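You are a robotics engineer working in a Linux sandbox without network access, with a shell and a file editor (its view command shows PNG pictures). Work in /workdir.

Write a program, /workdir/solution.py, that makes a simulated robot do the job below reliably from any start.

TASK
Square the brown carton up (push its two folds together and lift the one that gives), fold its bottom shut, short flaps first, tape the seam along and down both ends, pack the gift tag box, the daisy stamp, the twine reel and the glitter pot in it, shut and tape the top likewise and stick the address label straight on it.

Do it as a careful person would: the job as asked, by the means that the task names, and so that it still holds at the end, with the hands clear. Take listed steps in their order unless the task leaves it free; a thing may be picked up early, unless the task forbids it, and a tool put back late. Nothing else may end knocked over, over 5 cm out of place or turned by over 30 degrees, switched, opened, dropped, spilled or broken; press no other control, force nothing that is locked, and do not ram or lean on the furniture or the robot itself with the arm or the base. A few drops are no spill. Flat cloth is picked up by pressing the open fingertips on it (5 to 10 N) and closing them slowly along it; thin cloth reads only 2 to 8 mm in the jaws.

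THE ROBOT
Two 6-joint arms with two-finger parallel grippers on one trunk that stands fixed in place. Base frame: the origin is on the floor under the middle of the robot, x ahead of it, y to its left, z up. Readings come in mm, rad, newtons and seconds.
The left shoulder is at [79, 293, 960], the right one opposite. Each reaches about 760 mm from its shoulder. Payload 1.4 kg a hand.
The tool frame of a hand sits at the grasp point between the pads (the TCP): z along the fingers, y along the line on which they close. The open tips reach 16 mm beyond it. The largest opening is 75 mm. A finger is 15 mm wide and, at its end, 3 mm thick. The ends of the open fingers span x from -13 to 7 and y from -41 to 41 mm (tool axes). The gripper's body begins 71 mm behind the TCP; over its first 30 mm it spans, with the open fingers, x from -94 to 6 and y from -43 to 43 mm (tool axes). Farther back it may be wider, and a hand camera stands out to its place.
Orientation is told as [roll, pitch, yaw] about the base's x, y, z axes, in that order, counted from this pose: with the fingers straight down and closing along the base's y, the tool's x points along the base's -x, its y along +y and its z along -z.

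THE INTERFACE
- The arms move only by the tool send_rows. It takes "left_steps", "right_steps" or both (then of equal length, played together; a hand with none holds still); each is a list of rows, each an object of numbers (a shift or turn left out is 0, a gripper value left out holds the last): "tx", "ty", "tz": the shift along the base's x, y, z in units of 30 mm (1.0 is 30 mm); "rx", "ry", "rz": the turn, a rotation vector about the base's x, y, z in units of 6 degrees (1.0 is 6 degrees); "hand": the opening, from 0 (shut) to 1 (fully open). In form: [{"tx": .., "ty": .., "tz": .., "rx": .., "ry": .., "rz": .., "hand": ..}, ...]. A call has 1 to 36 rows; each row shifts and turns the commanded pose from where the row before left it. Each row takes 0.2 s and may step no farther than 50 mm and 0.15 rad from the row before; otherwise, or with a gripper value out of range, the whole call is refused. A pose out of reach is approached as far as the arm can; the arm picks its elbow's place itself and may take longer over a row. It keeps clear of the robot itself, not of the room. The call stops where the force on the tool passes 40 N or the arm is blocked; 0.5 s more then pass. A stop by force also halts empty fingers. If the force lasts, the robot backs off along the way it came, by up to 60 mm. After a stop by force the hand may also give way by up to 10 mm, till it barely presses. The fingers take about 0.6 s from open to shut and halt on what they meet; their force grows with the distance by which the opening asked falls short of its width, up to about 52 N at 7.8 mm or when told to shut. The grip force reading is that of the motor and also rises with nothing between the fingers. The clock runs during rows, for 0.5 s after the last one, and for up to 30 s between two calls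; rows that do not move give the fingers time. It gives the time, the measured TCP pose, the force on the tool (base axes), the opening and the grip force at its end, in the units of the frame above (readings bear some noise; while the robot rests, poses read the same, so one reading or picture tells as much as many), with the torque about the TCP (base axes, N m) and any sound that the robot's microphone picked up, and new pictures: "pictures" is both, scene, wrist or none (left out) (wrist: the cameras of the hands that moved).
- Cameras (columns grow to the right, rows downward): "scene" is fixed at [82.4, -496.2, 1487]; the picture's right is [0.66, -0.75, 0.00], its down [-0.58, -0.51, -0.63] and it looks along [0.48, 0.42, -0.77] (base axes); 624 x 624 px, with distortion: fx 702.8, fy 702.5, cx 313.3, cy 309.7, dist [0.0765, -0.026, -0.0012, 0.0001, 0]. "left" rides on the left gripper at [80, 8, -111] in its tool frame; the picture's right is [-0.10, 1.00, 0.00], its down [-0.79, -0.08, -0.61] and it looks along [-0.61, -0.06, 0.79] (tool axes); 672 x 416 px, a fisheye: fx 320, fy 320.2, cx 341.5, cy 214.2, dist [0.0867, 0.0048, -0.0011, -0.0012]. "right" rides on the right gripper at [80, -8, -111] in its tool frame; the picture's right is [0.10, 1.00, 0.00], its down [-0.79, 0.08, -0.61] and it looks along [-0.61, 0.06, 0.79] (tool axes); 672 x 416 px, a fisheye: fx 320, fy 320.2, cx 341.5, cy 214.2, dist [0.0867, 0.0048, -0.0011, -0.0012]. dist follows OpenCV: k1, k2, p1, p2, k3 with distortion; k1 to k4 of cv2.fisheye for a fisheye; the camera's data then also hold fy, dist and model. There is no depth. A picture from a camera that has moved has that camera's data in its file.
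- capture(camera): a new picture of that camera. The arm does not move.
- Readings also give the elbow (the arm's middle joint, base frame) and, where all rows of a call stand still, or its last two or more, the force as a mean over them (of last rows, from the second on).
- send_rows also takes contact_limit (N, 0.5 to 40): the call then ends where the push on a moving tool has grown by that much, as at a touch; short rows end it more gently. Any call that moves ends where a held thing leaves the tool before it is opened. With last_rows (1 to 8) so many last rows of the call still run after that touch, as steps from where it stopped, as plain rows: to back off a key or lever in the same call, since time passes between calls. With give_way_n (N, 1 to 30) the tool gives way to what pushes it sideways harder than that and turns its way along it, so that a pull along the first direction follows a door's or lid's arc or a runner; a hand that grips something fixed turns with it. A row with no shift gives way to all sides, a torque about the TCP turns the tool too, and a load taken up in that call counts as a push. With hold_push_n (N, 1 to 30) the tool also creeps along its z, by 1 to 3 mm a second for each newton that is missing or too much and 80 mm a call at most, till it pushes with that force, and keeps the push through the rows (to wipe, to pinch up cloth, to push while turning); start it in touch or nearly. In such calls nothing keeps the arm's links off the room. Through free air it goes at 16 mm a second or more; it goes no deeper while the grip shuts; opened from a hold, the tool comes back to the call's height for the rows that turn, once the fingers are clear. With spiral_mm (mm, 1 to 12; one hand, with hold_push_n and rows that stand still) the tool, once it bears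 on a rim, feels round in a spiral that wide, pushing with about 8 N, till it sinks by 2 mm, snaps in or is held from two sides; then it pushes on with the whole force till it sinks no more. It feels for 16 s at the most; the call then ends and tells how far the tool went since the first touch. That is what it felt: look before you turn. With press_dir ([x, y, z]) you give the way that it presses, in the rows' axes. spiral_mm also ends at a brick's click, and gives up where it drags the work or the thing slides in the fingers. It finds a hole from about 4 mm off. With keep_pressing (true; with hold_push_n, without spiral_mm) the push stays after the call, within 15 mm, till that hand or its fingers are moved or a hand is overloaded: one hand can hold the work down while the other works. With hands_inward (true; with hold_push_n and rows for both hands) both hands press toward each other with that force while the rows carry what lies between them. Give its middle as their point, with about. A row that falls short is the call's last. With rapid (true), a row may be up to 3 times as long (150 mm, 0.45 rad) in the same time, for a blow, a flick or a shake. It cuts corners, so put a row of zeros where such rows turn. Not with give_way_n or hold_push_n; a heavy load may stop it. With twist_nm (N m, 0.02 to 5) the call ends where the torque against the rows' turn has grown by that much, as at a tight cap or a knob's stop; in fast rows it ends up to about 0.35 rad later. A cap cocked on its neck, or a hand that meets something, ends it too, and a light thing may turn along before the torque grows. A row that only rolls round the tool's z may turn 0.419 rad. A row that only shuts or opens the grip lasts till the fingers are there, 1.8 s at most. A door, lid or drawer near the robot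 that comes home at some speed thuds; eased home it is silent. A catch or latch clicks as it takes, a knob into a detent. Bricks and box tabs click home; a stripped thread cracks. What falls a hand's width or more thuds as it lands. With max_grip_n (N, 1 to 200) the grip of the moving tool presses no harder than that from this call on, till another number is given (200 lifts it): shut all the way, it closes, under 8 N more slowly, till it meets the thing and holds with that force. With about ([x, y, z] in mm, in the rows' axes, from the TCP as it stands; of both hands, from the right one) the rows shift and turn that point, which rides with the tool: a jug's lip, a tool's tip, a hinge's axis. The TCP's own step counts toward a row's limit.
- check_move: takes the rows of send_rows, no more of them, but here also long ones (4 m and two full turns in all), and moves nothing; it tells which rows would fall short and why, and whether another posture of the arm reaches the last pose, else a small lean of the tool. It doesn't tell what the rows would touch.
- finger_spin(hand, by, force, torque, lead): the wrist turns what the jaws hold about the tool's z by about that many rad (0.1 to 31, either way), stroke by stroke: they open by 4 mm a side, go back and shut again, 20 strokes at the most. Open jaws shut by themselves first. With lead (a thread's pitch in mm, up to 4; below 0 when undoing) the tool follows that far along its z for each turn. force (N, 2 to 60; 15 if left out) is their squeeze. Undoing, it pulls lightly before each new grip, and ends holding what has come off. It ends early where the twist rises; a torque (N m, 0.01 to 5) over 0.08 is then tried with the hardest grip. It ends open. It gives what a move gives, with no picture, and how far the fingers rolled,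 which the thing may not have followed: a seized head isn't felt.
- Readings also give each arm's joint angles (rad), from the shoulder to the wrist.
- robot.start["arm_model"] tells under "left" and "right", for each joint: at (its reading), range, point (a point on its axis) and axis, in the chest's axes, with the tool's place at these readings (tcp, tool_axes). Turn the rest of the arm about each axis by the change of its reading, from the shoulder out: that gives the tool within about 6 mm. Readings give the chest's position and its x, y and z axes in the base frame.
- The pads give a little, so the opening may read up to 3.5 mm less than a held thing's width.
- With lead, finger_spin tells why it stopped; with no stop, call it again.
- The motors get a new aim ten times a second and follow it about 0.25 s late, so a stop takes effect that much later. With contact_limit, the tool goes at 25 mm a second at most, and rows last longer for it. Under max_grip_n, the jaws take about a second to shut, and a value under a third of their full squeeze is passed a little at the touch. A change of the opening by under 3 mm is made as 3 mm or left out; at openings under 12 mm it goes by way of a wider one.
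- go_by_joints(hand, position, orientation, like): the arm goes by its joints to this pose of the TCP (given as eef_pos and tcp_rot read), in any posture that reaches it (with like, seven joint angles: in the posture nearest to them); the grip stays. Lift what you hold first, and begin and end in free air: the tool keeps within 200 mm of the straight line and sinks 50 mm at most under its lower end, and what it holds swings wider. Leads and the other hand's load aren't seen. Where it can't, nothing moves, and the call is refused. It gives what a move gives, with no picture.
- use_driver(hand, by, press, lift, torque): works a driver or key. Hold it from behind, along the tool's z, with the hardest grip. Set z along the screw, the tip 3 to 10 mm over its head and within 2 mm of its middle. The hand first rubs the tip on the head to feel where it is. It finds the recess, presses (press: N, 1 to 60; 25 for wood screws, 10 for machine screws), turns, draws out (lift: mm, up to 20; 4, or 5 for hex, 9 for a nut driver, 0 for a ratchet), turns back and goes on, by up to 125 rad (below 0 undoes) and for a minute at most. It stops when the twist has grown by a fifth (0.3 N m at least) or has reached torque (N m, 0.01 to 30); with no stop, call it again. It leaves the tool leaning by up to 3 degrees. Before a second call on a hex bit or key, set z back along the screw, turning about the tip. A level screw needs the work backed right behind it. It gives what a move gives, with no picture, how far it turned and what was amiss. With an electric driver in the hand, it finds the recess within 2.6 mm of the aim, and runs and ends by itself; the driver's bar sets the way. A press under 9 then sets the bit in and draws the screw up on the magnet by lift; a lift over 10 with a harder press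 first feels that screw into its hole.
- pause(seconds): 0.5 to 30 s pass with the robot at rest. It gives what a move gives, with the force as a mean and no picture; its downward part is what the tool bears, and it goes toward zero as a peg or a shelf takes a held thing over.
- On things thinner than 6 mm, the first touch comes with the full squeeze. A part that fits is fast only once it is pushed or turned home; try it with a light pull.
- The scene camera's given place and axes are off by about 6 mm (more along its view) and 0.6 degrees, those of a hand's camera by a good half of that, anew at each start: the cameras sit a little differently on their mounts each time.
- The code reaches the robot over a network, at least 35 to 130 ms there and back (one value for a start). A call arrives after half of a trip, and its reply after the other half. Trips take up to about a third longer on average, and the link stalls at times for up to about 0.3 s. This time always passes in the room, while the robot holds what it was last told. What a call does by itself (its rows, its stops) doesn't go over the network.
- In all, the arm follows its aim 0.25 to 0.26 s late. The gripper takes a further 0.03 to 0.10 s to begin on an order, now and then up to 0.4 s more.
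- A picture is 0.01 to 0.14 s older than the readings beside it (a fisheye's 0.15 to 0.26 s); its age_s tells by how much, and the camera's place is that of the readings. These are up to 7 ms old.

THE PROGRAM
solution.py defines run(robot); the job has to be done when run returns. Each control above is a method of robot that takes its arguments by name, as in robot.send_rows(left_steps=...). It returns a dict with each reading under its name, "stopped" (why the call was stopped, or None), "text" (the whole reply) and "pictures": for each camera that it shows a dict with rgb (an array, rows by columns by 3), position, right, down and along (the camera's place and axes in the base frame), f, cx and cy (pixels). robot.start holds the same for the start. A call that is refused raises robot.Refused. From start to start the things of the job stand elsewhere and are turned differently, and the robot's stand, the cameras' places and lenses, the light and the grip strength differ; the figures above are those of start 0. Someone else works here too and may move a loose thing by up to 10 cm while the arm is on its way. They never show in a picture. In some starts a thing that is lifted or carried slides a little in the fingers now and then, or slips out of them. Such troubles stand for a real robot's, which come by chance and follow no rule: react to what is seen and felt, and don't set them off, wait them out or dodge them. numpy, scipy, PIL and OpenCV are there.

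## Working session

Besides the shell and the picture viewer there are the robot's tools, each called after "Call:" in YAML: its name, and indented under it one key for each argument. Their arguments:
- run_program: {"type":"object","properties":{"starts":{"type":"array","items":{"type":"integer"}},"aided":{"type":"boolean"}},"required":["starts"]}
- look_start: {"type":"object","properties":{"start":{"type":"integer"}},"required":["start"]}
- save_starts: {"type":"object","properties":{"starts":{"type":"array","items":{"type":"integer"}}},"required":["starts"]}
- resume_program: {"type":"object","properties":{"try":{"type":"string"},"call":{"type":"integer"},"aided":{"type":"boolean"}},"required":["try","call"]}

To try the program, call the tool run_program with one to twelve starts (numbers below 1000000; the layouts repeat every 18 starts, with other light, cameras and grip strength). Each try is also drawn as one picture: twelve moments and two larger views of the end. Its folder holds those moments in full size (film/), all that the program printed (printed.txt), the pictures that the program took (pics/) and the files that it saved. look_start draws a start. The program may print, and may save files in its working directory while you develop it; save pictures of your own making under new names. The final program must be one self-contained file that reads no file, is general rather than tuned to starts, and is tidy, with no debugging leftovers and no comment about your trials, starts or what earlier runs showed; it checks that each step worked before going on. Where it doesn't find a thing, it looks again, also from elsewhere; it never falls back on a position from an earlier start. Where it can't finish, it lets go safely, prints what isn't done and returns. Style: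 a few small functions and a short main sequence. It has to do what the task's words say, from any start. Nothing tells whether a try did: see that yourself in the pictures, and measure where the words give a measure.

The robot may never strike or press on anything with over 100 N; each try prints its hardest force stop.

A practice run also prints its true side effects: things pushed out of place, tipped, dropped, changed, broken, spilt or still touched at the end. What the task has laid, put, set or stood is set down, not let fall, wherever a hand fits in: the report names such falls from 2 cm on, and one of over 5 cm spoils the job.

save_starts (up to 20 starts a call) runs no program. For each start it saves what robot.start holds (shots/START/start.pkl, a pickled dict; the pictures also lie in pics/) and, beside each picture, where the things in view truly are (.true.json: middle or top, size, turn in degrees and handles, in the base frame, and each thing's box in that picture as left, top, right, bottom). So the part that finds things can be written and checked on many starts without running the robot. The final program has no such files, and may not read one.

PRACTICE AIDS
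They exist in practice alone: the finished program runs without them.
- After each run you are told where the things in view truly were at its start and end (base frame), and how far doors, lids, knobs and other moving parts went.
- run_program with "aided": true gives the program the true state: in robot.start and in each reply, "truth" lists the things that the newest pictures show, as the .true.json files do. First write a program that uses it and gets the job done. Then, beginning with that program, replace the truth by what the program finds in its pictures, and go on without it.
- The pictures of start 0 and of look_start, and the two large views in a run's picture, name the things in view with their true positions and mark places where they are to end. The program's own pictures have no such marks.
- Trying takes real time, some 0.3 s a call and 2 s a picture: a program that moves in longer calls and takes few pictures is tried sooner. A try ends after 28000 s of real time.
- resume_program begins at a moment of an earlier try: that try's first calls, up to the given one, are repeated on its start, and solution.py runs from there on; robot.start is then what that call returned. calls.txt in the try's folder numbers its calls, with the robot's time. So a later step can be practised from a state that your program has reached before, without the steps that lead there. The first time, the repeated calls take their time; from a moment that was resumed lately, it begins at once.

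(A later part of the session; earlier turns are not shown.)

```bash
cd /workdir && cat src/a_geom.py src/b_arm.py src/b_room.py
```

```text
import copy
import itertools
import re

import cv2
import numpy as np
from scipy import ndimage, stats
from scipy.optimize import least_squares
from scipy.spatial import cKDTree
from scipy.spatial.transform import Rotation

TABLE = 740.0
X, Y, Z = np.eye(3)
DOWN = np.diag([-1.0, 1.0, -1.0])


class Trouble(Exception):
    """A step could not be done."""


# ---------------------------------------------------------------- geometry

def vec(*values):
    return np.array(values, float)


def unit(v):
    return v / np.linalg.norm(v, axis=-1, keepdims=True)


def turn(axis, degrees):
    """The rotation about an axis by one angle, or by each of many."""
    K, a = np.cross(np.eye(3), axis), np.radians(degrees)[..., None, None]
    return np.eye(3) + np.sin(a) * K + (1 - np.cos(a)) * (K @ K)


def rotvec(R):
    return Rotation.from_matrix(R).as_rotvec()


def pose(p=(0, 0, 0), R=np.eye(3)):
    T = np.zeros(np.broadcast_shapes(np.shape(p)[:-1], R.shape[:-2]) + (4, 4))
    T[..., :3, :3], T[..., :3, 3], T[..., 3, 3] = R, p, 1
    return T


def inv(T):
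    return np.linalg.inv(T)


def apply(T, points):
    return np.asarray(points, float) @ T[:3, :3].T + T[:3, 3]


def nudge(six):
    """The small motion given by a shift (mm) and a rotation vector (rad)."""
    return pose(six[:3], Rotation.from_rotvec(six[3:6]).as_matrix())


def flat_pose(x, y, degrees, z=TABLE):
    return pose(np.stack(np.broadcast_arrays(x, y, z), -1), turn(Z, degrees))


def heading(T):
    return np.degrees(np.arctan2(T[1, 0], T[0, 0]))


def wrap(degrees, period=360):
    return (degrees + period / 2) % period - period / 2


def between(A, B, share):
    R = Rotation.from_rotvec(share * rotvec(B[:3, :3] @ A[:3, :3].T)).as_matrix() @ A[:3, :3]
    return pose(A[:3, 3] + share * (B[:3, 3] - A[:3, 3]), R)


def slide(start, goal, shares):
    return np.array([between(start, goal, share) for share in shares])


def gap(A, B):
    """Distance (mm) and angle (degrees) from one pose to another."""
    return vec(np.linalg.norm(B[:3, 3] - A[:3, 3]), np.degrees(np.linalg.norm(rotvec(B[:3, :3] @ A[:3, :3].T))))


def within(A, B, mm, degrees):
    return all(gap(A, B) < (mm, degrees))


class View:
    """A picture with the lens and the place of its camera."""

    def __init__(self, picture, T=None, gains=1):
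        self.rgb = picture["rgb"]
        self.tint(gains)
        self.focal = vec(picture["f"], picture["fy"])
        self.centre = vec(picture["cx"], picture["cy"])
        self.dist = np.array(picture["dist"], float)
        self.fisheye = picture["model"] == "fisheye"
        axes = np.column_stack([picture[k] for k in ("right", "down", "along")])
        self.told = pose(picture["position"], Rotation.from_matrix(axes).as_matrix())
        self.T = self.told if T is None else T
        self.clear = np.ones(self.rgb.shape[:2], np.float32)

    def tint(self, gains):
        self.rgb = np.clip(self.rgb * np.float32(gains), 0, 255).astype(np.uint8)

    def cover(self, centres, radii):
        """Marks the parts of the picture that these balls hide."""
        for pixel, size in zip(self.project(centres), radii * self.focal[0] / np.linalg.norm(centres - self.T[:3, 3], axis=1)):
            cv2.circle(self.clear, tuple(map(int, pixel)), int(size), 0, -1)

    def project(self, points, T=None):
        """Pixels of points; those behind the camera land far outside the picture."""
        p = apply(inv(self.T if T is None else T), points)
        x, y, z = p[..., 0], p[..., 1], p[..., 2]
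        k = self.dist
        if self.fisheye:
            r = np.hypot(x, y) + 1e-9
            a = np.arctan2(r, z)
            s = a * (1 + k[0] * a**2 + k[1] * a**4 + k[2] * a**6 + k[3] * a**8) / r
            u, v, seen = x * s, y * s, a < 1.35
        else:
            x, y = x / np.maximum(z, 1), y / np.maximum(z, 1)
            r2 = x * x + y * y
            s = 1 + k[0] * r2 + k[1] * r2**2 + k[4] * r2**3
            u = x * s + 2 * k[2] * x * y + k[3] * (r2 + 2 * x * x)
            v = y * s + k[2] * (r2 + 2 * y * y) + 2 * k[3] * x * y
            seen = r2 < 1.2
        return np.where(seen[..., None], np.stack([u, v], -1) * self.focal + self.centre, -9999.0)

    def rays(self, pixels):
        K = vec(self.focal[0], 0, self.centre[0], 0, self.focal[1], self.centre[1], 0, 0, 1).reshape(3, 3)
        undistort = cv2.fisheye.undistortPoints if self.fisheye else cv2.undistortPoints
        xy = undistort(np.asarray(pixels, float).reshape(-1, 1, 2), K, self.dist).reshape(-1, 2)
        return unit(np.column_stack([xy, np.ones(len(xy))])) @ self.T[:3, :3].T

    def at_height(self, pixels, z):
        d = self.rays(pixels)
        return self.T[:3, 3] + d * ((z - self.T[2, 3]) / d[:, 2:])

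    def sample(self, image, points, T=None):
        px = self.project(points, T).astype(np.float32)
        px = px.reshape(px.shape[0], -1, 2)
        out = cv2.remap(image, px[..., 0], px[..., 1], cv2.INTER_LINEAR)
        return out.reshape(np.shape(points)[:-1] + image.shape[2:])

    def rectify(self, image, plane, xs, ys):
        """The image as it falls on the x-y plane of a frame: rows follow ys, columns xs."""
        gx, gy = np.meshgrid(xs, ys)
        return self.sample(image, apply(plane, np.stack([gx, gy, 0 * gx], -1)))


# ---------------------------------------------------------------- arms

LINKS = vec([0, 0, 0], [20, 0, 0], [0, 0, 264], [245, 0, 60], [74, 0, 0], [0, 0, 0])
AXES = vec(Z, Y, Y, Y, Z, X)
FLANGE = pose((166.3, 0, -44), vec([0, 0, 1], [0, 1, 0], [-1, 0, 0]))
LOW = vec(-2.5, -1.536, -1.536, -1.536, -1.536, -2.06)
HIGH = vec(2.5, 2.06, 1.483, 1.536, 1.536, 2.06)
MASSES = vec(0, 1.3, 0.9, 0.46, 0.35, 0.8)
CENTRES = vec([0, 0, 0], [0, 0, 132], [125, 0, 55], [60, 0, 0], [10, 0, 0], [80, 0, 0])
SAG = np.radians([0.07, 0.07, 0.06, 0.3, 0.45, 0.45])
STIFFNESS = vec(80, 80, 80, 10, 10, 10)
FRICTION = np.radians([0.22, 0.55, 0.4, 0.4, 0.35, 0.35])
TIP = vec(-3, 0, 16)
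# Spread of an arm's unknowns: joint offsets, camera mount, stand, sag.
SPREAD = np.r_[np.radians([0.4, 0.4, 0.4, 2.5, 2.5, 2.5]), [2.5] * 3, [0.005] * 3, 15, 15, 3, 0.001, 0.001, 0.006, SAG * 0.3]


class Arm:
    """One arm: its kinematics, the errors of its readings and the pose that it was last told."""

    def __init__(self, side):
        self.side = side
        self.sign = 1 if side == "right" else -1
        self.base = vec(60, -300 * self.sign, 960)
        self.aim = None
        self.opening = 1.0
        self.errors, self.gains = np.zeros(len(SPREAD)), 1
        self.goal, self.push, self.slack = None, np.zeros(3), np.zeros(6)
        self.unload()

    def unload(self):
        """Forgets what the hand holds: its name, the grip on it, where it was taken, the balls that cover it and its weight."""
        self.load = self.grip = self.taken_at = None
        self.held, self.weight, self.weight_at, self.point = np.zeros((0, 4)), 0.0, TIP, TIP

    def read(self, reply):
        def get(name):
            return np.array(reply[f"{self.side}_{name}"], float)

        self.reading = pose(get("eef_pos"), Rotation.from_euler("xyz", get("tcp_rot")).as_matrix() @ DOWN)
        self.force, self.width = get("wrist_force"), float(get("gripper_width"))
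        q = get("joint angles")
        self.q = vec(self.sign * q[0], q[1], q[3] - np.pi / 2, q[4], self.sign * (np.pi / 2 - q[5]), self.sign * q[6])
        if self.aim is None:
            self.aim = self.goal = self.reading
            self.wanted = self.q

    def frames(self, q):
        """The poses of the six links and of the tool."""
        out = [pose(self.base)]
        for k in range(6):
            out.append(out[-1] @ pose(LINKS[k], turn(AXES[k], np.degrees(q[..., k]))))
        return out[1:] + [out[-1] @ FLANGE]

    def joints(self, T):
        """Joint angles for tool poses, and their least distance from a limit (negative: out of reach)."""
        W = T @ inv(FLANGE)
        x, y, z = np.moveaxis(W[..., :3, 3] - self.base, -1, 0)
        yaw = np.arctan2(y, x)
        R = turn(Z, -np.degrees(yaw)) @ W[..., :3, :3]
        swing = np.arcsin(np.clip(R[..., 1, 0], -1, 1))
        pitch = (np.arctan2(-R[..., 2, 0], R[..., 0, 0]) + np.pi / 2) % (2 * np.pi) - np.pi / 2
        roll = np.arctan2(-R[..., 1, 2], R[..., 1, 1])
        r, h = np.hypot(x, y) - 20 - 74 * np.cos(pitch), z + 74 * np.sin(pitch)
        upper, fore, span = 264.0, np.hypot(245, 60), np.hypot(r, h)
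        bend = np.arccos(np.clip((span**2 - upper**2 - fore**2) / (2 * upper * fore), -1, 1))
        shoulder = np.arctan2(r, h) - np.arctan2(fore * np.sin(bend), upper + fore * np.cos(bend))
        elbow = bend - np.arctan2(245, 60)
        q = np.stack([yaw, shoulder, elbow, pitch - shoulder - elbow, swing, roll], -1)
        low, high = LOW + np.maximum(self.errors[:6], 0), HIGH + np.minimum(self.errors[:6], 0)
        return q, np.minimum(np.minimum(q - low, high - q).min(-1), (upper + fore - 2 - span) / 100)

    def weight_torques(self, q):
        frames = np.array(self.frames(q)[:6])
        centres = np.einsum("nij,nj->ni", frames[:, :3, :3], CENTRES) + frames[:, :3, 3]
        outer = np.triu(np.ones((6, 6))) * MASSES
        moments = outer @ centres - outer.sum(1)[:, None] * frames[:, :3, 3]
        return np.einsum("ni,nij,nj->n", np.cross(moments, -0.00981 * Z), frames[:, :3, :3], AXES)

    def true(self, told=None, errors=None):
        """Where the tool really is when it reads the pose told."""
        e = self.errors if errors is None else errors
        q = self.joints(self.reading if told is None else told)[0]
        T = self.frames(q + e[:6] + (SAG + e[18:]) * self.weight_torques(q))[-1]
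        return pose(self.base) @ nudge(e[12:18]) @ pose(-self.base) @ T

    def told(self, T):
        """The reading at which the tool really has the pose T."""
        told = T
        for _ in range(3):
            told = told @ inv(self.true(told)) @ T
        return told

    def torques(self, q):
        """The joint torques (N m) that the push and the thing held ask for."""
        return (self.levers(q, self.point) @ self.push + self.levers(q, self.weight_at) @ Z * self.weight) / 1000

    def command(self, T, push):
        """The pose to tell, so that the soft joints bring the tool to T and it pushes there with this force."""
        q = self.joints(self.told(T))[0]
        self.slack = np.clip(self.slack + 4 * (q - self.wanted), -FRICTION, FRICTION)
        self.goal, self.push, self.wanted = T, push, q
        if push.any():
            self.push = push * min((self.strength(q, unit(push)) - self.weight * unit(push)[2]) / np.linalg.norm(push), 1)
        return self.frames(q + self.slack + self.torques(q) * (1 / STIFFNESS + SAG))[-1]

    def levers(self, q, point):
        """How a point of the tool moves (mm) as each joint turns."""
        frames = np.stack(self.frames(q), -3)
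        axes = np.einsum("...nij,nj->...ni", frames[..., :6, :3, :3], AXES)
        return np.cross(axes, (frames[..., 6:, :3, :3] @ point + frames[..., 6:, :3, 3]) - frames[..., :6, :3, 3])

    def strength(self, q, way):
        """The hardest push (N) for which the hand does not trail its command so far that the arm counts as blocked."""
        turns = self.levers(q, self.point) @ way * (1 / STIFFNESS + SAG) / 1000
        give = np.linalg.norm(np.einsum("...n,...ni->...i", turns, self.levers(q, np.zeros(3))), axis=-1)
        return 60 / np.maximum(give - 3.1, 2.05)

    def accept(self):
        """Takes the place at which the hand has come to rest in free air as the one that was asked for."""
        self.goal, self.push = self.now(), np.zeros(3)
        self.wanted = self.joints(self.told(self.goal))[0]
        self.aim = self.command(self.goal, self.push)

    def now(self):
        """Where the tool really is, with the give of the links under its load."""
        return self.true(self.frames(self.q - SAG * self.torques(self.q))[-1])

    def lag(self, but=np.zeros(3)):
        """How far the working point is short of its goal, and the further push that would take it there, but for their parts along a direction."""
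        levers, rest = self.levers(self.q, self.point), np.eye(3) - np.outer(but, but)
        short = rest @ (apply(self.goal, self.point) - apply(self.now(), self.point))
        return short, rest @ np.linalg.solve(levers.T * (1 / STIFFNESS + SAG) @ levers / 1000 + np.eye(3), short)

    def camera(self, view, reading, errors=None):
        e = self.errors if errors is None else errors
        return self.true(reading, e) @ inv(reading) @ view.told @ nudge(e[6:12])

    def margin(self, T):
        return self.joints(T)[1]

    def bearing(self, p):
        return np.degrees(np.arctan2(p[1] - self.base[1], p[0] - self.base[0]))


def facing(along, camera_side):
    """The tool's axes with the fingers along one direction and the camera on the given side."""
    z = unit(vec(*along))
    x = unit(camera_side - z * (z @ camera_side))
    return np.column_stack([x, np.cross(z, x), z])


def tip_at(point, R):
    return pose(point - R @ TIP, R)


def touch(points, normals, R):
    """Poses in which the end of the shut fingers lies on surfaces, and how steeply the fingers' sides rise from them."""
    x, y, z = np.moveaxis(np.einsum("...ij,...i->...j", R, normals), -1, 0)
    corner = np.stack([10 * np.tanh(5 * x), 3 * np.tanh(5 * y), 0 * z], -1)
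    return tip_at(points + np.einsum("...ij,...j->...i", R, corner), R), -z - 0.75 * np.maximum(x, 0) - 0.2 * np.abs(y)


# ---------------------------------------------------------------- keeping clear

# Balls (x, y, z, radius) that cover the arm: one open finger, the hand, the wrist and the two long links.
FINGER = vec([-7, 2, 13, 3], [3, 2, 13, 3], [-13, 3, 3, 4], [2, 3, 3, 5], [-21, 5, -9, 6], [1, 5, -9, 6], [-10, 6, -16, 7],
             [-33, 7, -25, 8], [-1, 7, -25, 8], [-18, 8, -32, 9], [-48, 10, -42, 11], [-3, 10, -42, 11], [-26, 12, -52, 13],
             [-80, 13, -62, 14], [-56, 14, -62, 15], [-6, 14, -62, 15])
HAND = vec(*[[x, y, -78, 18] for x in (-79, -44, -9) for y in (-30, 0, 30)], [-84, 0, -102, 16], [-44, 0, -108, 31], [-44, 0, -138, 31],
           [0, 0, -124, 9], [20, 0, -124, 9], [40, 0, -124, 9], [60, 0, -124, 9], [87, 0, -123, 22])
WRIST = vec([0, 0, 0, 42], [45, 0, 10, 42], [55, 0, 65, 45])
FOREARM = vec([0, 0, 0, 50], [60, 0, 55, 40], [120, 0, 60, 38], [180, 0, 60, 38])
UPPER_ARM = vec([0, 0, 70, 45], [0, 0, 135, 45], [0, 0, 200, 45])

# Boxes (two corners each) that cover the things, each in its own frame. The table and the room have the mat's frame.
TABLE_EDGE = -245
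SHAPES = {"table": [((TABLE_EDGE, -900, -200), (500, 640, 0))],
          "room": [((-1500, 630, -700), (700, 900, 1500)), ((70, 400, 0), (330, 630, 130)), ((130, -700, 0), (400, -430, 100))],
          "trunk": [((-300, -400, 0), (170, 400, 900)), ((-900, -900, 1380), (1200, 900, 1900))],
          "leaflet": [((0, -230, 0), (150, 230, 360))], "tray": [((-92, -92, 0), (92, 92, 14))],
          "feeder": [((-34, -62, -75), (88, 62, 1))], "label": [((-57, -38, -2), (0, 38, 3))],
          "gun": [((-153, -27, -29), (-20, -5, 16)), ((-15, -33, -29), (89, 64, 29)), ((80, -60, -29), (154, 30, 27))],
          "gift tag box": [((-35, -22.5, 0), (35, 22.5, 28))], "daisy stamp": [((-25, -18, 0), (25, 18, 25))],
          "twine reel": [((-20, -20, 0), (20, 20, 34))], "glitter pot": [((-18, -18, 0), (18, 18, 34))]}


def balls(arm, q, opening=None):
    """Centres and radii of the balls that cover an arm and what it holds."""
    parts = {6: np.vstack([FINGER, FINGER * (1, -1, 1, 1), HAND, arm.held]), 3: WRIST, 2: FOREARM, 1: UPPER_ARM}
    frames = arm.frames(q)
    centres = [part[:, :3] @ np.swapaxes(frames[k][..., :3, :3], -1, -2) + frames[k][..., None, :3, 3] for k, part in parts.items()]
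    apart = 37.5 * np.asarray(arm.opening if opening is None else opening)[..., None, None] * frames[6][..., None, :3, 1]
    centres[0][..., :32, :] += apart * np.repeat((1, -1), 16)[:, None]
    return np.concatenate(centres, -2), np.concatenate([part[:, 3] for part in parts.values()])


def block(T, low, high):
    """A box between two corners in a frame."""
    low, high = vec(*low), vec(*high)
    return inv(T @ pose((low + high) / 2)).astype(np.float32), np.abs(high - low).astype(np.float32) / 2


def blocks_of(name, T):
    return [block(T, low, high) for low, high in SHAPES[name]]


def distances(points, blocks):
    """Signed distance of each point from the nearest block."""
    points, least = points.astype(np.float32), np.float32(1e3)
    for T, half in blocks:
        beyond = np.abs(points @ np.swapaxes(T[..., :3, :3], -1, -2) + T[..., None, :3, 3]) - half
        outside = np.maximum(beyond, 0)
        deepest = np.maximum(np.maximum(beyond[..., 0], beyond[..., 1]), beyond[..., 2])
        least = np.minimum(least, np.sqrt(np.einsum("...i,...i", outside, outside)) + np.minimum(deepest, 0))
    return least


def arm_blocks(arm, T=None, opening=None):
    """Blocks that cover an arm, for the other one to avoid."""
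    frames = arm.frames(arm.joints(arm.goal if T is None else T)[0])
    wide = 37.5 * (arm.opening if opening is None else opening)
    return [block(frames[6], (-25, -wide - 8, -12), (8, wide + 8, 16)), block(frames[6], (-55, -wide - 20, -45), (8, wide + 20, -12)),
            block(frames[6], (-94, -wide - 30, -112), (8, wide + 30, -45)), block(frames[6], (-75, -30, -166), (-13, 30, -112)),
            block(frames[6], (-13, -20, -142), (105, 20, -104)), block(frames[3], (-38, -38, -38), (98, 38, 105)),
            block(frames[2], (-40, -38, 0), (245, 38, 98)), block(frames[1], (-45, -45, 0), (45, 45, 300))]


def room_left(arm, q, blocks, opening=None, touching=False):
    """The least gap between an arm and the blocks. At work, the fingertips may touch and the rest needs ever more room."""
    centres, radii = balls(arm, q, opening)
    if touching:
        radii = radii + np.r_[np.tile(np.clip((4 - FINGER[:, 2]) * 0.1, -8, 6) - 12 * (FINGER[:, 2] > 0), 2), np.full(len(radii) - 32, 6)]
    return (distances(centres, blocks) - radii).min(-1)


def orientations(step=15):
    """Tool axes in all directions that point level or downward, each at all rolls."""
    leans = [turn(Z, spin) @ turn(Y, -lean) @ turn(Z, -spin) for lean in range(0, 106, step * 2 // 3)
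             for spin in np.linspace(0, 360, int(360 / step * np.sin(np.radians(lean))) + 1, endpoint=False)]
    return (np.array(leans)[:, None] @ turn(Z, np.arange(0, 360, step)) @ DOWN).reshape(-1, 3, 3)


ORIENTATIONS = orientations()
DOWNWARD = ORIENTATIONS[ORIENTATIONS[:, 2, 2] < -0.3]
STEEP = ORIENTATIONS[touch(Z, Z, ORIENTATIONS)[1] > 0.3]
TURNS, NEIGHBOURS = cKDTree(DOWNWARD.reshape(-1, 9)).query(DOWNWARD.reshape(-1, 9), 19)
TURNS = 15 * TURNS**2


def rate(arm, paths, blocks, opening=None, touching=True):
    """Marks for paths (path, step, pose) by their distance from the joints' limits and from things: below 0 is no good."""
    q, margin = arm.joints(paths)
    marks = (margin.min(1) - 0.04) * 60
    marks[np.abs(np.diff(q, axis=1)).max((1, 2), initial=0) > 1.5] = -99
    good = marks > (0 if (marks > 1).sum() > 20 else -2)
    marks[~good] -= 50
    if good.any():
        gaps = room_left(arm, q[good], blocks, opening, touching).min(1)
        worst = np.minimum(marks[good], gaps)
        marks[good] = np.where(worst < 0, worst, 1 / (1 / (np.abs(marks[good]) + 1e-3) + 1 / (np.abs(gaps) + 1e-3) + 0.05))
    return marks


def route(arm, goal, blocks, want=30):
    """Joint angles on a clear way from where the arm is to the goal: direct, or by one or two places in between."""
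    start, end = arm.joints(arm.goal)[0], arm.joints(goal)[0]
    ends = room_left(arm, np.array([start, end]), blocks)
    spread = 0

    def clear(a, b, count=70):
        q = a[..., None, :] + np.linspace(0, 1, count)[:, None] * (b - a)[..., None, :]
        need = np.minimum(*[least - 2 + 90 * (1 - spread) * np.abs(q - at).max(-1) for least, at in zip(ends, (start, end))])
        return (room_left(arm, q, blocks) > np.minimum(need, want * (1 - spread))).all(-1)

    if clear(start, end):
        return [end]
    rng = np.random.default_rng(0)
    for spread in (0.1, 0.2, 0.3, 0.45, 0.6, 0.75):
        hands = arm.frames(start + rng.choice((0, 0, 0.2, 0.5, 0.8, 1, 1), (240, 1)) * (end - start))[-1]
        lifts = rng.normal(0, 100 * spread, (240, 3)) + rng.random((240, 1)) * (120 + 300 * spread) * Z
        turns = Rotation.from_rotvec(rng.normal(0, spread, (240, 3))).as_matrix()
        vias, margin = arm.joints(pose(lifts) @ hands @ pose(-60 * rng.random((240, 1)) * Z, turns))
        vias = vias[margin > 0.08]
        vias = vias[room_left(arm, vias, blocks) > want * (1 - spread)]
        firsts, lasts = vias[clear(start, vias, 15)], vias[clear(vias, end, 15)]
        ways = [(a, b) for a in firsts for b in lasts]
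        ways.sort(key=lambda way: np.linalg.norm(np.diff([start, *way, end], axis=0) * (2, 2, 2, 1, 1, 0.5), axis=1).sum())
        for a, b in ways[:80]:
            if clear(a, b, 15) and clear(a, b) and clear(start, a) and clear(b, end):
                return [a, b, end]
    raise Trouble(f"the {arm.side} arm found no clear way")


# A plan is (merit, mark, path): the mark tells how much room the path leaves, the merit also counts what it costs.

def best(arm, paths, blocks, opening, cost=0):
    """The plan for the best of many paths for a hand at work."""
    marks = rate(arm, paths, blocks, opening)
    merits = np.where(marks > 0, 100 + marks - cost, marks - np.asarray(cost) / 10)
    k = np.argmax(merits)
    return merits[k], marks[k], paths[k]


def cheapest(costs, stiffness):
    """The total cost and the chain of neighbouring tool axes, one a step, that costs least."""
    totals, sources = costs[:, 0], []
    for cost in costs.T[1:]:
        ways = totals[NEIGHBOURS] + stiffness * TURNS
        sources.append(np.take_along_axis(NEIGHBOURS, ways.argmin(1)[:, None], 1)[:, 0])
        totals = ways.min(1) + cost
    chosen = [totals.argmin()]
    for source in reversed(sources):
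        chosen.insert(0, source[chosen[0]])
    return totals.min(), chosen


def smoothest(arm, poses, blocks, opening, costs, stiffness=1):
    """The plan that takes at each step one of the poses (axes, step), keeping clear and turning little."""
    steps = np.arange(poses.shape[1])
    blocks = [[(T[k] if T.ndim > 2 else T, half) for T, half in blocks] for k in steps]
    marks = np.column_stack([rate(arm, poses[:, k:k + 1], blocks[k], opening) for k in steps])
    costs = costs + np.where(marks > 0, 10 / (np.abs(marks) + 0.5), 30 - 20 * marks)
    for _ in range(25):
        total, chosen = cheapest(costs, stiffness)
        path, marked = poses[chosen, steps], marks[chosen, steps]
        turns = {k: rate(arm, slide(poses[chosen[k - 1], k], path[k], (0.3, 0.7))[None], blocks[k], opening)[0] for k in steps[1:] if chosen[k] != chosen[k - 1]}
        cuts = [k for k, mark in turns.items() if mark < 0.7 * marked[k - 1:k + 1].min()]
        if not cuts or marked.min() < -3:
            break
        for k in cuts:
            costs[chosen[k - 1:k + 1], (k - 1, k)] += 2
    return 100 - total - 10 * len(cuts), min([*marked, *turns.values()]), path


def near(wanted, degrees):
    """The tool axes within an angle of the wanted ones, and how far off each is."""
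    offs = np.degrees(np.linalg.norm(rotvec(ORIENTATIONS @ wanted.T), axis=1))
    return np.concatenate([[wanted], ORIENTATIONS[offs < degrees]]), np.r_[0, offs[offs < degrees]]


def weakness(arm, T, push, way=-Z):
    """By how many newtons a hand in these poses falls short of pushing so hard."""
    return np.maximum(push - arm.strength(arm.joints(T)[0], way), 0)


def above(arm, T, height, most=15):
    """Poses so much higher, leaning outward as far as the arm needs, up to so many degrees."""
    out = T[..., :3, 3] - arm.base
    leans = Rotation.from_rotvec((np.radians(np.linspace(0, most, 4))[:, None] * unit(np.cross(out, Z))[..., None, :]).reshape(-1, 3)).as_matrix()
    poses = pose(T[..., None, :3, 3] + height * Z, leans.reshape(T.shape[:-2] + (4, 3, 3)) @ T[..., None, :3, :3])
    least = np.minimum(arm.margin(poses), 0.11).argmax(-1)
    return np.take_along_axis(poses, least[..., None, None, None], -3)[..., 0, :, :]


def lifted(T):
    return pose(40 * Z) @ T @ pose(-20 * Z)
```

```bash
cd /workdir && cat src/c_rig.py src/h_pack.py src/e_find.py
```

```text
# ---------------------------------------------------------------- moving

def row(A, B, opening):
    step = [*(B[:3, 3] - A[:3, 3]) / 30, *np.degrees(rotvec(B[:3, :3] @ A[:3, :3].T)) / 6, opening]
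    return dict(zip(("tx", "ty", "tz", "rx", "ry", "rz", "hand"), map(float, step)))


def with_push(goal):
    return goal if isinstance(goal, tuple) else (goal, np.zeros(3))


class Rig:
    """The robot with both arms, and what it knows of the room."""

    def __init__(self, robot):
        self.robot = robot
        self.left, self.right = self.arms = Arm("left"), Arm("right")
        self.mat = self.scene_camera = self.carton = None
        self.or_else, self.unsure = [], []  # Other ways in which the carton may have come to lie, and flaps to be measured anew.
        self.places, self.homes, self.packed, self.sounds = {}, {}, {}, ""
        self.least, self.gains = -2.5, 1
        self.take(robot.start)

    def take(self, reply):
        self.reply = reply
        self.sounds += "".join(line for line in reply["text"].splitlines() if line.startswith("heard:"))
        for arm in self.arms:
            arm.read(reply)

    def heard(self, sound):
        return sound in self.sounds

    def expect(self, fact, otherwise):
        if not fact:
            raise Trouble(otherwise)

    def adopt(self, arm, merit, mark, path):
        """The path of a plan, if it leaves room enough."""
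        note("plan", arm.side, round(merit, 1), round(mark, 1))
        if mark < self.least:
            raise Trouble(f"the {arm.side} hand cannot get at its work")
        return path

    def choose(self, arm, paths, things, opening, cost=0, but=()):
        return self.adopt(arm, *best(arm, paths, self.fixtures(*things, but=but), opening, cost))

    def either(self, plans):
        """The arm that has the better plan, and its path."""
        arm = max(plans, key=lambda arm: plans[arm][0])
        return arm, self.adopt(arm, *plans[arm])

    def play(self, tracks, **options):
        """Sends poses, one a row, for one or both arms. Returns why it was stopped, if it was."""
        aims = {arm: [arm.aim] for arm in tracks}
        for poses in zip(*tracks.values()):
            n = int(np.max([gap(aims[arm][-1], T) / vec(48, 8.3) for arm, T in zip(tracks, poses)])) + 1
            for arm, T in zip(tracks, poses):
                aims[arm] += list(slide(aims[arm][-1], T, np.arange(1, n + 1) / n))
        for first in range(0, len(aims[arm]) - 1, 36):
            parts = {arm: aims[arm][first:first + 37] for arm in tracks}
            rows = {arm.side + "_steps": [row(A, B, arm.opening) for A, B in zip(part, part[1:])] for arm, part in parts.items()}
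            self.take(self.robot.send_rows(**rows, **options))
            short = re.search(r"out of reach.*?row (\d+)", self.reply["text"])
            for arm, part in parts.items():
                arm.aim = part[int(short[1]) - 1 if short else -1]
            if self.reply["stopped"]:
                note("STOPPED", self.reply["stopped"])
                for arm in self.arms:
                    arm.push = np.zeros(3)
                    arm.accept()
                    arm.aim = arm.reading
                return self.reply["stopped"]
            if short:
                note("STOPPED", "short", [gap(arm.aim, aims[arm][-1]) for arm in tracks])
                return None if all(within(arm.aim, aims[arm][-1], 35, 12) for arm in tracks) else "out of reach"
        return None

    def follow(self, paths, speed=30, **options):
        """Moves arms through true poses, each alone or with the force to push with, at speed mm a row."""
        tracks = {arm: [] for arm in paths}
        for goals in zip(*[map(with_push, path) for path in paths.values()]):
            far = np.max([(*gap(arm.goal, T), np.linalg.norm(push - arm.push)) for arm, (T, push) in zip(paths, goals)], axis=0)
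            n = int(max(far[0] / speed, far[1] / min(speed / 3, 6.5), far[2] / min(speed / 2.5, 3))) + 1
            for arm, (T, push) in zip(paths, goals):
                start, before = arm.goal, arm.push
                tracks[arm] += [arm.command(between(start, T, k / n), before + (push - before) * k / n) for k in range(1, n + 1)]
        return self.play(tracks, **options)

    def go(self, paths, speed=30, **options):
        """Like follow, where a stop means that something went wrong."""
        stopped = self.follow(paths, speed, **options)
        self.expect(not stopped, f"a hand was stopped: {stopped}")

    def move(self, goals, speed=30, within=None):
        """Moves hands through free air, and goes on correcting till they are within so many mm."""
        for _ in range(4):
            self.go({arm: [T] for arm, T in goals.items()}, speed)
            for arm in goals:
                arm.accept()
            if not within or all(gap(arm.goal, T)[0] < within for arm, T in goals.items()):
                break

    def work(self, paths, speed=10, within=5, most=7, helper=None, across=False):
        """Follows paths of (pose, push) against a resistance. Each push but the helper's is mended by up to so many newtons
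        as its hand lags, or as it lags across the push."""
        extras = {arm: np.zeros(3) for arm in paths}
        for goals in zip(*paths.values()):
            for attempt in range(3):
                stopped = self.follow({arm: [(T, push + extras[arm])] for arm, (T, push) in zip(paths, goals)}, speed)
                self.expect(attempt < 2 or not stopped, f"a hand was stopped at work: {stopped}")
                lags = {arm: arm.lag(unit(push) if across else 0 * push) for arm, (_, push) in zip(paths, goals) if arm is not helper}
                for arm, (_, more) in lags.items():
                    extra = extras[arm] + (0.5 if across else 0.8) * more
                    extras[arm] = extra / max(np.linalg.norm(extra) / most, 1) * (not stopped)
                if not stopped and all(np.linalg.norm(short) < within for short, _ in lags.values()):
                    break
            self.expect(all(np.linalg.norm(short) < 45 for short, _ in lags.values()), "a hand has lost its work")
            brief(self, *[x for arm in paths for x in (arm.side[0], arm.lag()[0], arm.push)])

    def worked_on(self, angles):
        """Notes the angles at which upper flaps should come to rest."""
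        self.carton.folds.update({(*flap, 1): angle for flap, angle in angles.items()})
        self.unsure = list(angles)

    def other(self, arm):
        return self.arms[arm is self.left]

    def fixtures(self, *things, but=()):
        """The blocks of the room, with these further ones."""
        return [part for name, T in self.places.items() if name not in but for part in blocks_of(name, T)] + list(things)

    def around(self, arm, *things):
        """All that an arm has to keep clear of on its way: the room, the carton, the other arm and these blocks."""
        return self.fixtures(*arm_blocks(self.other(arm)), *(self.carton.blocks() if self.carton else ()), *things)

    def travel(self, arm, goal, things=(), speed=40, within=None):
        """Takes a hand to a pose by a clear way."""
        q, path = arm.joints(arm.goal)[0], []
        for via in route(arm, goal, self.around(arm, *things)):
            count = int(np.abs(via - q).max() / 0.04) + 1
            poses = arm.frames(q + (via - q) * np.linspace(0, 1, count + 1)[1:, None])[-1]
            for T, following in zip(poses, [*poses[1:], None]):
                far = following is None or gap(path[-1] if path else arm.goal, following) / vec(speed, 6.5)
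                if np.max(far) >= 1:
                    path.append(T)
            q, path = via, path + path[-1:]
        self.go({arm: path}, speed)
        arm.accept()
        if within and gap(arm.goal, goal)[0] > within:
            self.move({arm: goal}, within=within)

    def grip(self, openings, rows=3, **options):
        for arm, opening in openings.items():
            arm.opening = opening
        self.play({arm: [arm.aim] * rows for arm in openings}, **options)

    def wait(self, seconds):
        self.take(self.robot.pause(seconds=seconds))

    def park(self, arm, out=0):
        self.travel(arm, pose(arm.base, turn(Z, -arm.sign * out)) @ pose((210, 0, 50), turn(Y, -15) @ DOWN), speed=45)

    def rest(self, *arms):
        """Takes hands out of the way: to a clear place on their own side, where they hide the least from the scene camera."""
        outs = np.arange(125, -21, -5)
        watched = apply(self.mat, [*itertools.product(range(-230, 91, 80), range(-380, 381, 40), (0, 170))])
        for arm in arms:
            poses = pose(arm.base, turn(Z, -arm.sign * outs)) @ pose((220, 0, 70), turn(Y, -20) @ DOWN)
            rooms = room_left(arm, arm.joints(poses)[0], self.around(arm))
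            hides = vec(*[hidden(self.scene_camera[:3, 3], watched, arm_blocks(arm, T, 1)).mean() for T in poses])
            goal = poses[np.argmax(np.minimum(rooms, 30) - 30 * ndimage.maximum_filter1d(hides, 3) - np.abs(outs - 65 - 25 * arm.sign) / 50)]
            if not within(arm.goal, goal, 30, 10):
                self.travel(arm, goal)

    def look(self, arm=None):
        """A picture of the scene camera or of a hand's camera, with the arms marked in it."""
        if arm is None:
            view = View(self.robot.capture(camera="scene")["pictures"]["scene"], self.scene_camera, self.gains)
        else:
            self.wait(0.5)
            view = View(self.robot.capture(camera=arm.side)["pictures"][arm.side], gains=arm.gains)
            view.T = arm.camera(view, arm.reading)
        for each in self.arms:
            centres, radii = balls(each, each.joints(each.now())[0], each.width / 75)
            apart = np.linalg.norm(centres - view.T[:3, 3], axis=1) > 3 * radii + 45
            view.cover(centres[apart], radii[apart] + (1 if each is arm else 5))
        return view


class Rehearsal(Rig):
    """A copy of the rig that only imagines its moves, and keeps the worst mark of its plans."""

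    def __init__(self, rig, least):
        vars(self).update(copy.deepcopy({**vars(rig), "robot": None, "reply": None}), least=least, worst=99)

    def adopt(self, arm, merit, mark, path):
        self.worst = min(self.worst, mark)
        return super().adopt(arm, merit, mark, path)

    def follow(self, paths, *_, **__):
        for arm, path in paths.items():
            arm.goal = with_push(path[-1])[0]
            arm.q = arm.joints(arm.told(arm.goal))[0]

    def move(self, goals, *_, **__):
        self.follow({arm: [T] for arm, T in goals.items()})

    def travel(self, arm, goal, things=(), **_):
        route(arm, goal, self.around(arm, *things))
        self.move({arm: goal})

    def skip(self, *_, **__):
        pass

    work = follow
    play = wait = expect = skip


def rehearsed(rig, options, step, enough=1.5):
    """The first of the options with which a step goes well in thought, or else the one with which it goes best."""
    least, chosen = rig.least + 1, None
    for option in options:
        trial = Rehearsal(rig, least)
        try:
            step(trial, option)
        except Trouble:
            continue
        least, chosen = trial.worst, option
        if least > enough:
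            break
    if chosen is None:
        raise Trouble("there is no place where the hands can do the work")
    note("rehearsed", step.__name__, [k for k, option in enumerate(options) if option is chosen], round(least, 1))
    return chosen


# ---------------------------------------------------------------- the goods

# Name: width, height, whether it is round, and its place on the carton's floor.
GOODS = {"gift tag box": (45, 28, False, (41, 26)), "daisy stamp": (36, 25, False, (-17, 34)),
         "twine reel": (44, 34, True, (-16, -35)), "glitter pot": (40, 34, True, (40, -37))}
PAD, FLOOR = vec(-3, 0, 7), -45.5


def item_grip(name, lean):
    """The hand's pose on a thing, in the thing's frame, leaning so that the camera rises."""
    R = turn(Y, lean) @ DOWN
    return pose((GOODS[name][1] - 8) * Z - R @ PAD, R)


def wide_open(name):
    return (GOODS[name][0] + 24) / 75


def plan_stowing(rig, arm, name):
    """How to lean the hand on a thing, and its way down into the carton, which is hardly longer than the hand."""
    carton, (width, _, _, (x, y)) = rig.carton, GOODS[name]
    options = vec(*itertools.product(range(5, 31, 5), (90, -90), (-10, -5, 0, 5, 10), range(-12, 21, 4), (3, 7)))
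    lean, side, yaw, tilt, drop = options.T[..., None]
    shares, heights = vec(0, 0.4, 1, 1, 1), vec(160, 110, 70, 35, 0) + drop + width / 2 * np.abs(np.sin(np.radians(tilt)))
    places = pose(vec(0, y, FLOOR) + x * shares[:, None] * X + heights[..., None] * Z, turn(Y, -tilt * shares - 8 * (1 - shares)) @ turn(Z, side + yaw))
    paths = carton.T @ places @ item_grip(name, lean)
    inside = [part for other, T in rig.packed.items() for part in blocks_of(other, carton.T @ T)]
    marks = rate(arm, paths, rig.fixtures(*carton.blocks(), *inside), (width + 4) / 75, touching=False)
    at_once = np.isin(lean[:, 0], [each for each in range(5, 31, 5) if plan_pick(rig, arm, name, rig.places[name], each)[1] > 1])
    k = np.argmax(np.where(marks > 0, marks - drop[:, 0] / 12 + at_once, marks - 9))
    note("stow", name, options[k])
    return lean[k, 0], rig.adopt(arm, 0, marks[k] + 1, paths[k])


def grips_on(name, place, lean):
    """All ways down to a grip on a thing that stands in this place."""
    grips = place @ pose(R=turn(Z, np.arange(0, 360, 15 if GOODS[name][2] else 180))) @ item_grip(name, np.reshape(lean, (-1, 1)))
    return pose(vec(50, 0)[:, None] * Z) @ grips.reshape(-1, 1, 4, 4)


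def plan_pick(rig, arm, name, place, lean):
    return best(arm, grips_on(name, place, lean), rig.fixtures(*rig.carton.blocks(), but=[name]), wide_open(name))


def next_good(rig):
    """The first thing still to be packed that leaves the fingers room beside it."""
    rooms = {name: max(plan_pick(rig, arm, name, rig.places[name], (0, 15, 30))[1] for arm in rig.arms) for name in GOODS if name not in rig.packed}
    return max(rooms, key=lambda name: min(rooms[name], 0.5))


def pick(rig, arm, name, lean):
    way = reach_for(rig, arm, name, lambda place: rig.adopt(arm, *plan_pick(rig, arm, name, place, lean)), wide_open(name))
    rig.move({arm: way[1]}, speed=12, within=1.5)
    rig.grip({arm: 0}, rows=7, max_grip_n=20)
    note("width", name, arm.width)
    rig.expect(abs(arm.width + 1 - GOODS[name][0]) < 4, f"the fingers missed the {name}")
    arm.load, arm.grip, arm.taken_at, arm.held = name, inv(rig.places.pop(name)) @ way[1], way[1], vec([*PAD[:2], 14, 30])
    rig.move({arm: way[0]}, speed=12)


def carry(rig, arm, way):
    """Takes the thing in a hand to the start of a way, and down it."""
    rig.travel(arm, way[0], speed=30, within=2)
    for T in way[1:]:
        rig.move({arm: T}, speed=10, within=2)
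    rig.expect(abs(arm.width + 1 - GOODS[arm.load][0]) < 4, f"the {arm.load} has slipped")


def pass_on(rig, arm, name, lean):
    """The hand that gets at a thing best sets it down on the mat where this one can take it with this lean."""
    leans, room = vec(-30, -15, 0, 15, 30, 45), rig.fixtures(*rig.carton.blocks(), but=[name])
    firsts = {each: vec(*[plan_pick(rig, each, name, rig.places[name], slant)[1] for slant in leans]) for each in rig.arms}
    giver = max(rig.arms, key=lambda each: firsts[each].max())
    spots = np.array([rig.mat @ flat_pose(x, y, yaw, 0) for x in range(-165, 61, 25) for y in range(-185, 191, 25) for yaw in range(0, 360, 30)])
    spots = spots[(distances(spots[:, :3, 3] + 15 * Z, rig.fixtures(*rig.carton.blocks(), but=[name, "table"])) > 55)
                  & (np.linalg.norm(spots[:, :3, 3] - giver.base, axis=1) < 680)]
    takes = rate(arm, np.array([grips_on(name, spot, lean)[0] for spot in spots]), room, wide_open(name))
    takes = takes.reshape(-1, 2, 6).max(1).repeat(2, 0).ravel()
    lays = pose(vec(50, 2)[:, None] * Z) @ (spots @ item_grip(name, leans[:, None]))[:, :, None]
    marks = np.minimum(np.minimum(rate(giver, lays.reshape(-1, 2, 4, 4), room, wide_open(name)).reshape(len(leans), -1), takes), firsts[giver][:, None] - np.abs(leans)[:, None] / 100)
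    i, j = np.unravel_index(marks.argmax(), marks.shape)
    way = rig.adopt(giver, 0, marks[i, j], lays[i, j])
    rig.rest(rig.other(giver))
    pick(rig, giver, name, leans[i])
    carry(rig, giver, way)
    set_free(rig, giver, wide_open(name), way[0])


def pack(rig, arm, name):
    lean, way = plan_stowing(rig, arm, name)
    if plan_pick(rig, arm, name, rig.places[name], lean)[1] < 0.5:
        pass_on(rig, arm, name, lean)
    rig.rest(rig.other(arm))
    pick(rig, arm, name, lean)
    carry(rig, arm, way)
    snap(rig, "down")
    arm.unload()
    rig.grip({arm: (GOODS[name][0] + 7) / 75}, max_grip_n=200)
    rig.packed[name] = pose((*GOODS[name][3], FLOOR), turn(Z, 90))
    rig.go({arm: way[-2::-1]}, speed=12)


# ---------------------------------------------------------------- finding things by their colours and shapes

def box(x0, x1, y0, y1):
    return vec([x0, y0], [x1, y0], [x1, y1], [x0, y1])


def disc(radius, at=(0, 0)):
    return at + radius * turn(Z, np.arange(0, 360, 10))[:, :2, 0]


def coloured(view, hues=(0, 360), saturations=(0, 1), values=(0, 1), gaps=1):
    """The pixels of a colour, with gaps of so many pixels closed."""
    h, s, v = hsv(view.rgb)
    mask = ((h - hues[0]) % 360 <= hues[1] - hues[0]) & (s >= saturations[0]) & (s <= saturations[1]) & (v >= values[0]) & (v <= values[1])
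    return cv2.morphologyEx(np.uint8(mask), cv2.MORPH_CLOSE, cv2.getStructuringElement(cv2.MORPH_ELLIPSE, (int(gaps) | 1,) * 2)) > 0


def darker(view, reach):
    """The pixels that are much darker than most within so many pixels."""
    light = view.rgb.max(2)
    return light < 0.75 * cv2.medianBlur(light, 2 * int(reach / 2) + 3)


def layers_of(name, view, scale):
    """A thing as layers from the bottom up, each (the pixels of its colour if it has one, bottom, top, outline). Scale is in pixels a mm."""
    if name == "gun":
        blue, orange = coloured(view, (195, 290), (0.1, 1), (0.12, 1)), coloured(view, (12, 45), (0.55, 1), (0.25, 1))
        return [(blue, 14, 14, box(-153, -20, -28, -4)), (orange, -24, 24, disc(54, (37, 12))), (blue, 27, 27, disc(37, (37, 12)))]
    if name == "feeder":
        return [(coloured(view, saturations=(0, 0.5), values=(0, 0.4)), -70, -5, box(-30, 82, -55, 55)), *layers_of("label", view, scale)]
    if name == "label":
        return [(coloured(view, saturations=(0, 0.2), values=(0.55, 1), gaps=12 * scale), 0, 0, box(-57, 57, -38, 38))]
    if name == "tray":
        return [(tan(view) + green(view) == 0, 6, 6, box(-90, 90, -90, 90))]
    if name == "gift tag box":
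        return [(coloured(view, (165, 200), (0.22, 1), (0.12, 1), 16 * scale), 0, 28, box(-35, 35, -22.5, 22.5))]
    if name == "daisy stamp":
        return [(coloured(view, (15, 55), (0.2, 0.7), (0.36, 1)), 4, 25, box(-25, 25, -18, 18)), (coloured(view, (-60, 90), values=(0, 0.38)), 25, 25, disc(12))]
    if name == "twine reel":
        return [(coloured(view, (-25, 14), (0.45, 1), (0.1, 1)), 2, 32, disc(18.5)), (None, 33, 34, disc(22)), (darker(view, 20 * scale), 34, 34, disc(4.8))]
    return [(coloured(view, (30, 60), (0.62, 1), (0.2, 1)), 0, 23, disc(19)), (coloured(view, (0, 360), (0, 0.25), (0, 0.4), 9 * scale), 23, 34, disc(20))]


def stamps_of(parts, size, rim):
    """Patterns for layers, each given as polygons and hiding those after it: positive inside it, negative on a rim around it."""
    ring, drawn, stamps = cv2.getStructuringElement(cv2.MORPH_ELLIPSE, (2 * rim + 1,) * 2), np.zeros((size, size), np.uint8), []
    for polygons in parts:
        above = drawn.copy()
        for polygon in polygons:
            cv2.fillPoly(drawn, [np.int32(16 * polygon)], 1, shift=4)
        shape = np.float32(drawn - above)
        inner, outer = shape - 0.7 * cv2.erode(shape, ring), cv2.dilate(shape, ring) - shape
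        stamps.append((inner / (inner.sum() + 1) - outer / (outer.sum() + 1)) * np.sqrt(inner.sum()))
    return stamps


def match(view, name, guess, reach, angles, step, rim=8):
    """The pose near a guess in which a thing fits a picture best, and how well it fits where it is not hidden: 1 is perfect."""
    eye = apply(inv(guess), view.T[:3, 3])
    layers = layers_of(name, view, view.focal[0] / np.linalg.norm(eye))[::-1]
    level = layers[0][2]
    slices = [[eye[:2] + (outline @ turn(Z, angle)[:2, :2].T - eye[:2]) * ((eye[2] - level) / (eye[2] - np.linspace(bottom, top, 12)))[:, None, None]
               for _, bottom, top, outline in layers] for angle in angles]
    size = int((max(np.abs(part).max() for parts in slices for part in parts) + rim) / step) + 1
    span = step * np.arange(-size - int(reach / step), size + int(reach / step) + 1)
    telling = [k for k, layer in enumerate(layers) if layer[0] is not None]
    charts = np.array([view.rectify((2 * layers[k][0].astype(np.float32) - 1) * view.clear, guess @ pose(level * Z), span, span) for k in telling])
    stamps = np.array([stamps_of([part / step + size for part in parts], 2 * size + 1, int(rim / step)) for parts in slices])[:, telling]
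    scores = np.array([sum(cv2.matchTemplate(*pair, cv2.TM_CCORR) for pair in zip(charts, each)) / np.abs(each).sum() for each in stamps])
    scores -= np.abs(angles)[:, None, None] / 3000
    top = np.unravel_index(scores.argmax(), scores.shape)
    nearby = tuple(slice(max(i - 3, 0), i + 4) for i in top)
    k, row, column = np.array(ndimage.center_of_mass(np.maximum(scores[nearby] - scores[top] + 0.02, 0))) + [part.start for part in nearby]
    products = stamps[top[0]] * charts[:, top[1]:top[1] + 2 * size + 1, top[2]:top[2] + 2 * size + 1]
    shown = np.abs(products[-1]).sum() >= 0.25 * np.abs(stamps[top[0], -1]).sum()
    place = guess @ flat_pose(span[size] + step * column, span[size] + step * row, np.interp(k, range(len(angles)), angles), 0)
    return place, shown * products.sum() / max(np.abs(products).sum(), 0.6 * np.abs(stamps[top[0]]).sum())


def spot(view, name, guess, reach=150):
    """Searches a picture for a thing, first widely and then finely. If it fits badly, the picture is tried lighter and darker."""
    widest, fits = {"twine reel": 0, "glitter pot": 0, "gift tag box": 90, "daisy stamp": 90}.get(name, 40), []
    for gain in (1, 1.55, 0.75):
        shown = copy.copy(view)
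        shown.tint(gain)
        place, _ = match(shown, name, guess, reach, np.arange(-widest, widest + 1, 5), 2)
        fits.append(match(shown, "label" if name == "feeder" else name, place, 8, np.arange(-6, 7) if widest else [0], 0.8))
        if fits[-1][1] > 0.62:
            break
    return max(fits, key=lambda fit: fit[1])


def find_leaflet(view, mat):
    """The frame of the leaning leaflet, at its lower edge."""
    xs, ys = np.arange(90, 300, 2.0), np.arange(-120, 160, 5.0)
    white = view.rectify(coloured(view, saturations=(0, 0.22), values=(0.4, 1)).astype(np.float32), mat, xs, ys)
    edge = xs[np.argmax(cv2.blur(white, (5, 1)) > 0.7, axis=1)] - 3
    slope, place = stats.siegelslopes(edge, ys)
    return mat @ flat_pose(place, 0, -np.degrees(np.arctan(slope)), 0) @ pose(-10 * X, turn(Y, 42))


def find(rig, name, arm=None, reach=150):
    """Looks for a thing near where it was thought to be, with the scene camera or a hand's. Tells whether it was seen."""
    if rig.robot is None:
        return True
    view = rig.look(arm)
    place, score = spot(view, name, rig.places[name], reach)
    noted(rig, name, view, place, score)
    seen = score > (0.38 if within(place, rig.places[name], 22, 10) else 0.48 if within(place, rig.places[name], 115, 180) else 0.56)
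    if seen:
        rig.places[name] = place
    return seen


def reach_for(rig, arm, name, way_to, opening):
    """Brings the open hand over a thing, looks from there and follows it if it has been moved. Returns the way down to it."""
    rig.grip({arm: opening})
    for again in range(4):
        place = rig.places[name]
        way = way_to(place)
        rig.travel(arm, way[0], within=2)
        high = apply(way[0], (80, 0, -111))[2] > TABLE + 145
        if not (high and find(rig, name, arm, 110) or find(rig, name) or again):
            rig.rest(arm)
            seek(rig, name)
        elif within(place, rig.places[name], 10, 8):
            return rig.places[name] @ inv(place) @ way
    raise Trouble(f"the {name} does not stay in one place")


def set_free(rig, arm, opening, away):
    """Opens the hand on a thing that it has set down, notes its place and draws back."""
    name, place = arm.load, arm.goal @ inv(arm.grip)
    arm.unload()
    rig.go({arm: [arm.goal]})
    rig.grip({arm: opening}, max_grip_n=200)
    rig.move({arm: away}, speed=15, within=6)
    rig.places[name] = flat_pose(*place[:2, 3], heading(place), TABLE + (29 if name == "gun" else 2))


def put_back(rig, arm):
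    """Sets the thing in a hand down where it was taken."""
    rig.travel(arm, above(arm, arm.taken_at, 30), speed=25)
    rig.move({arm: arm.taken_at}, speed=6)
    set_free(rig, arm, min(arm.width / 75 + 0.35, 1), above(arm, arm.taken_at, 50))
```

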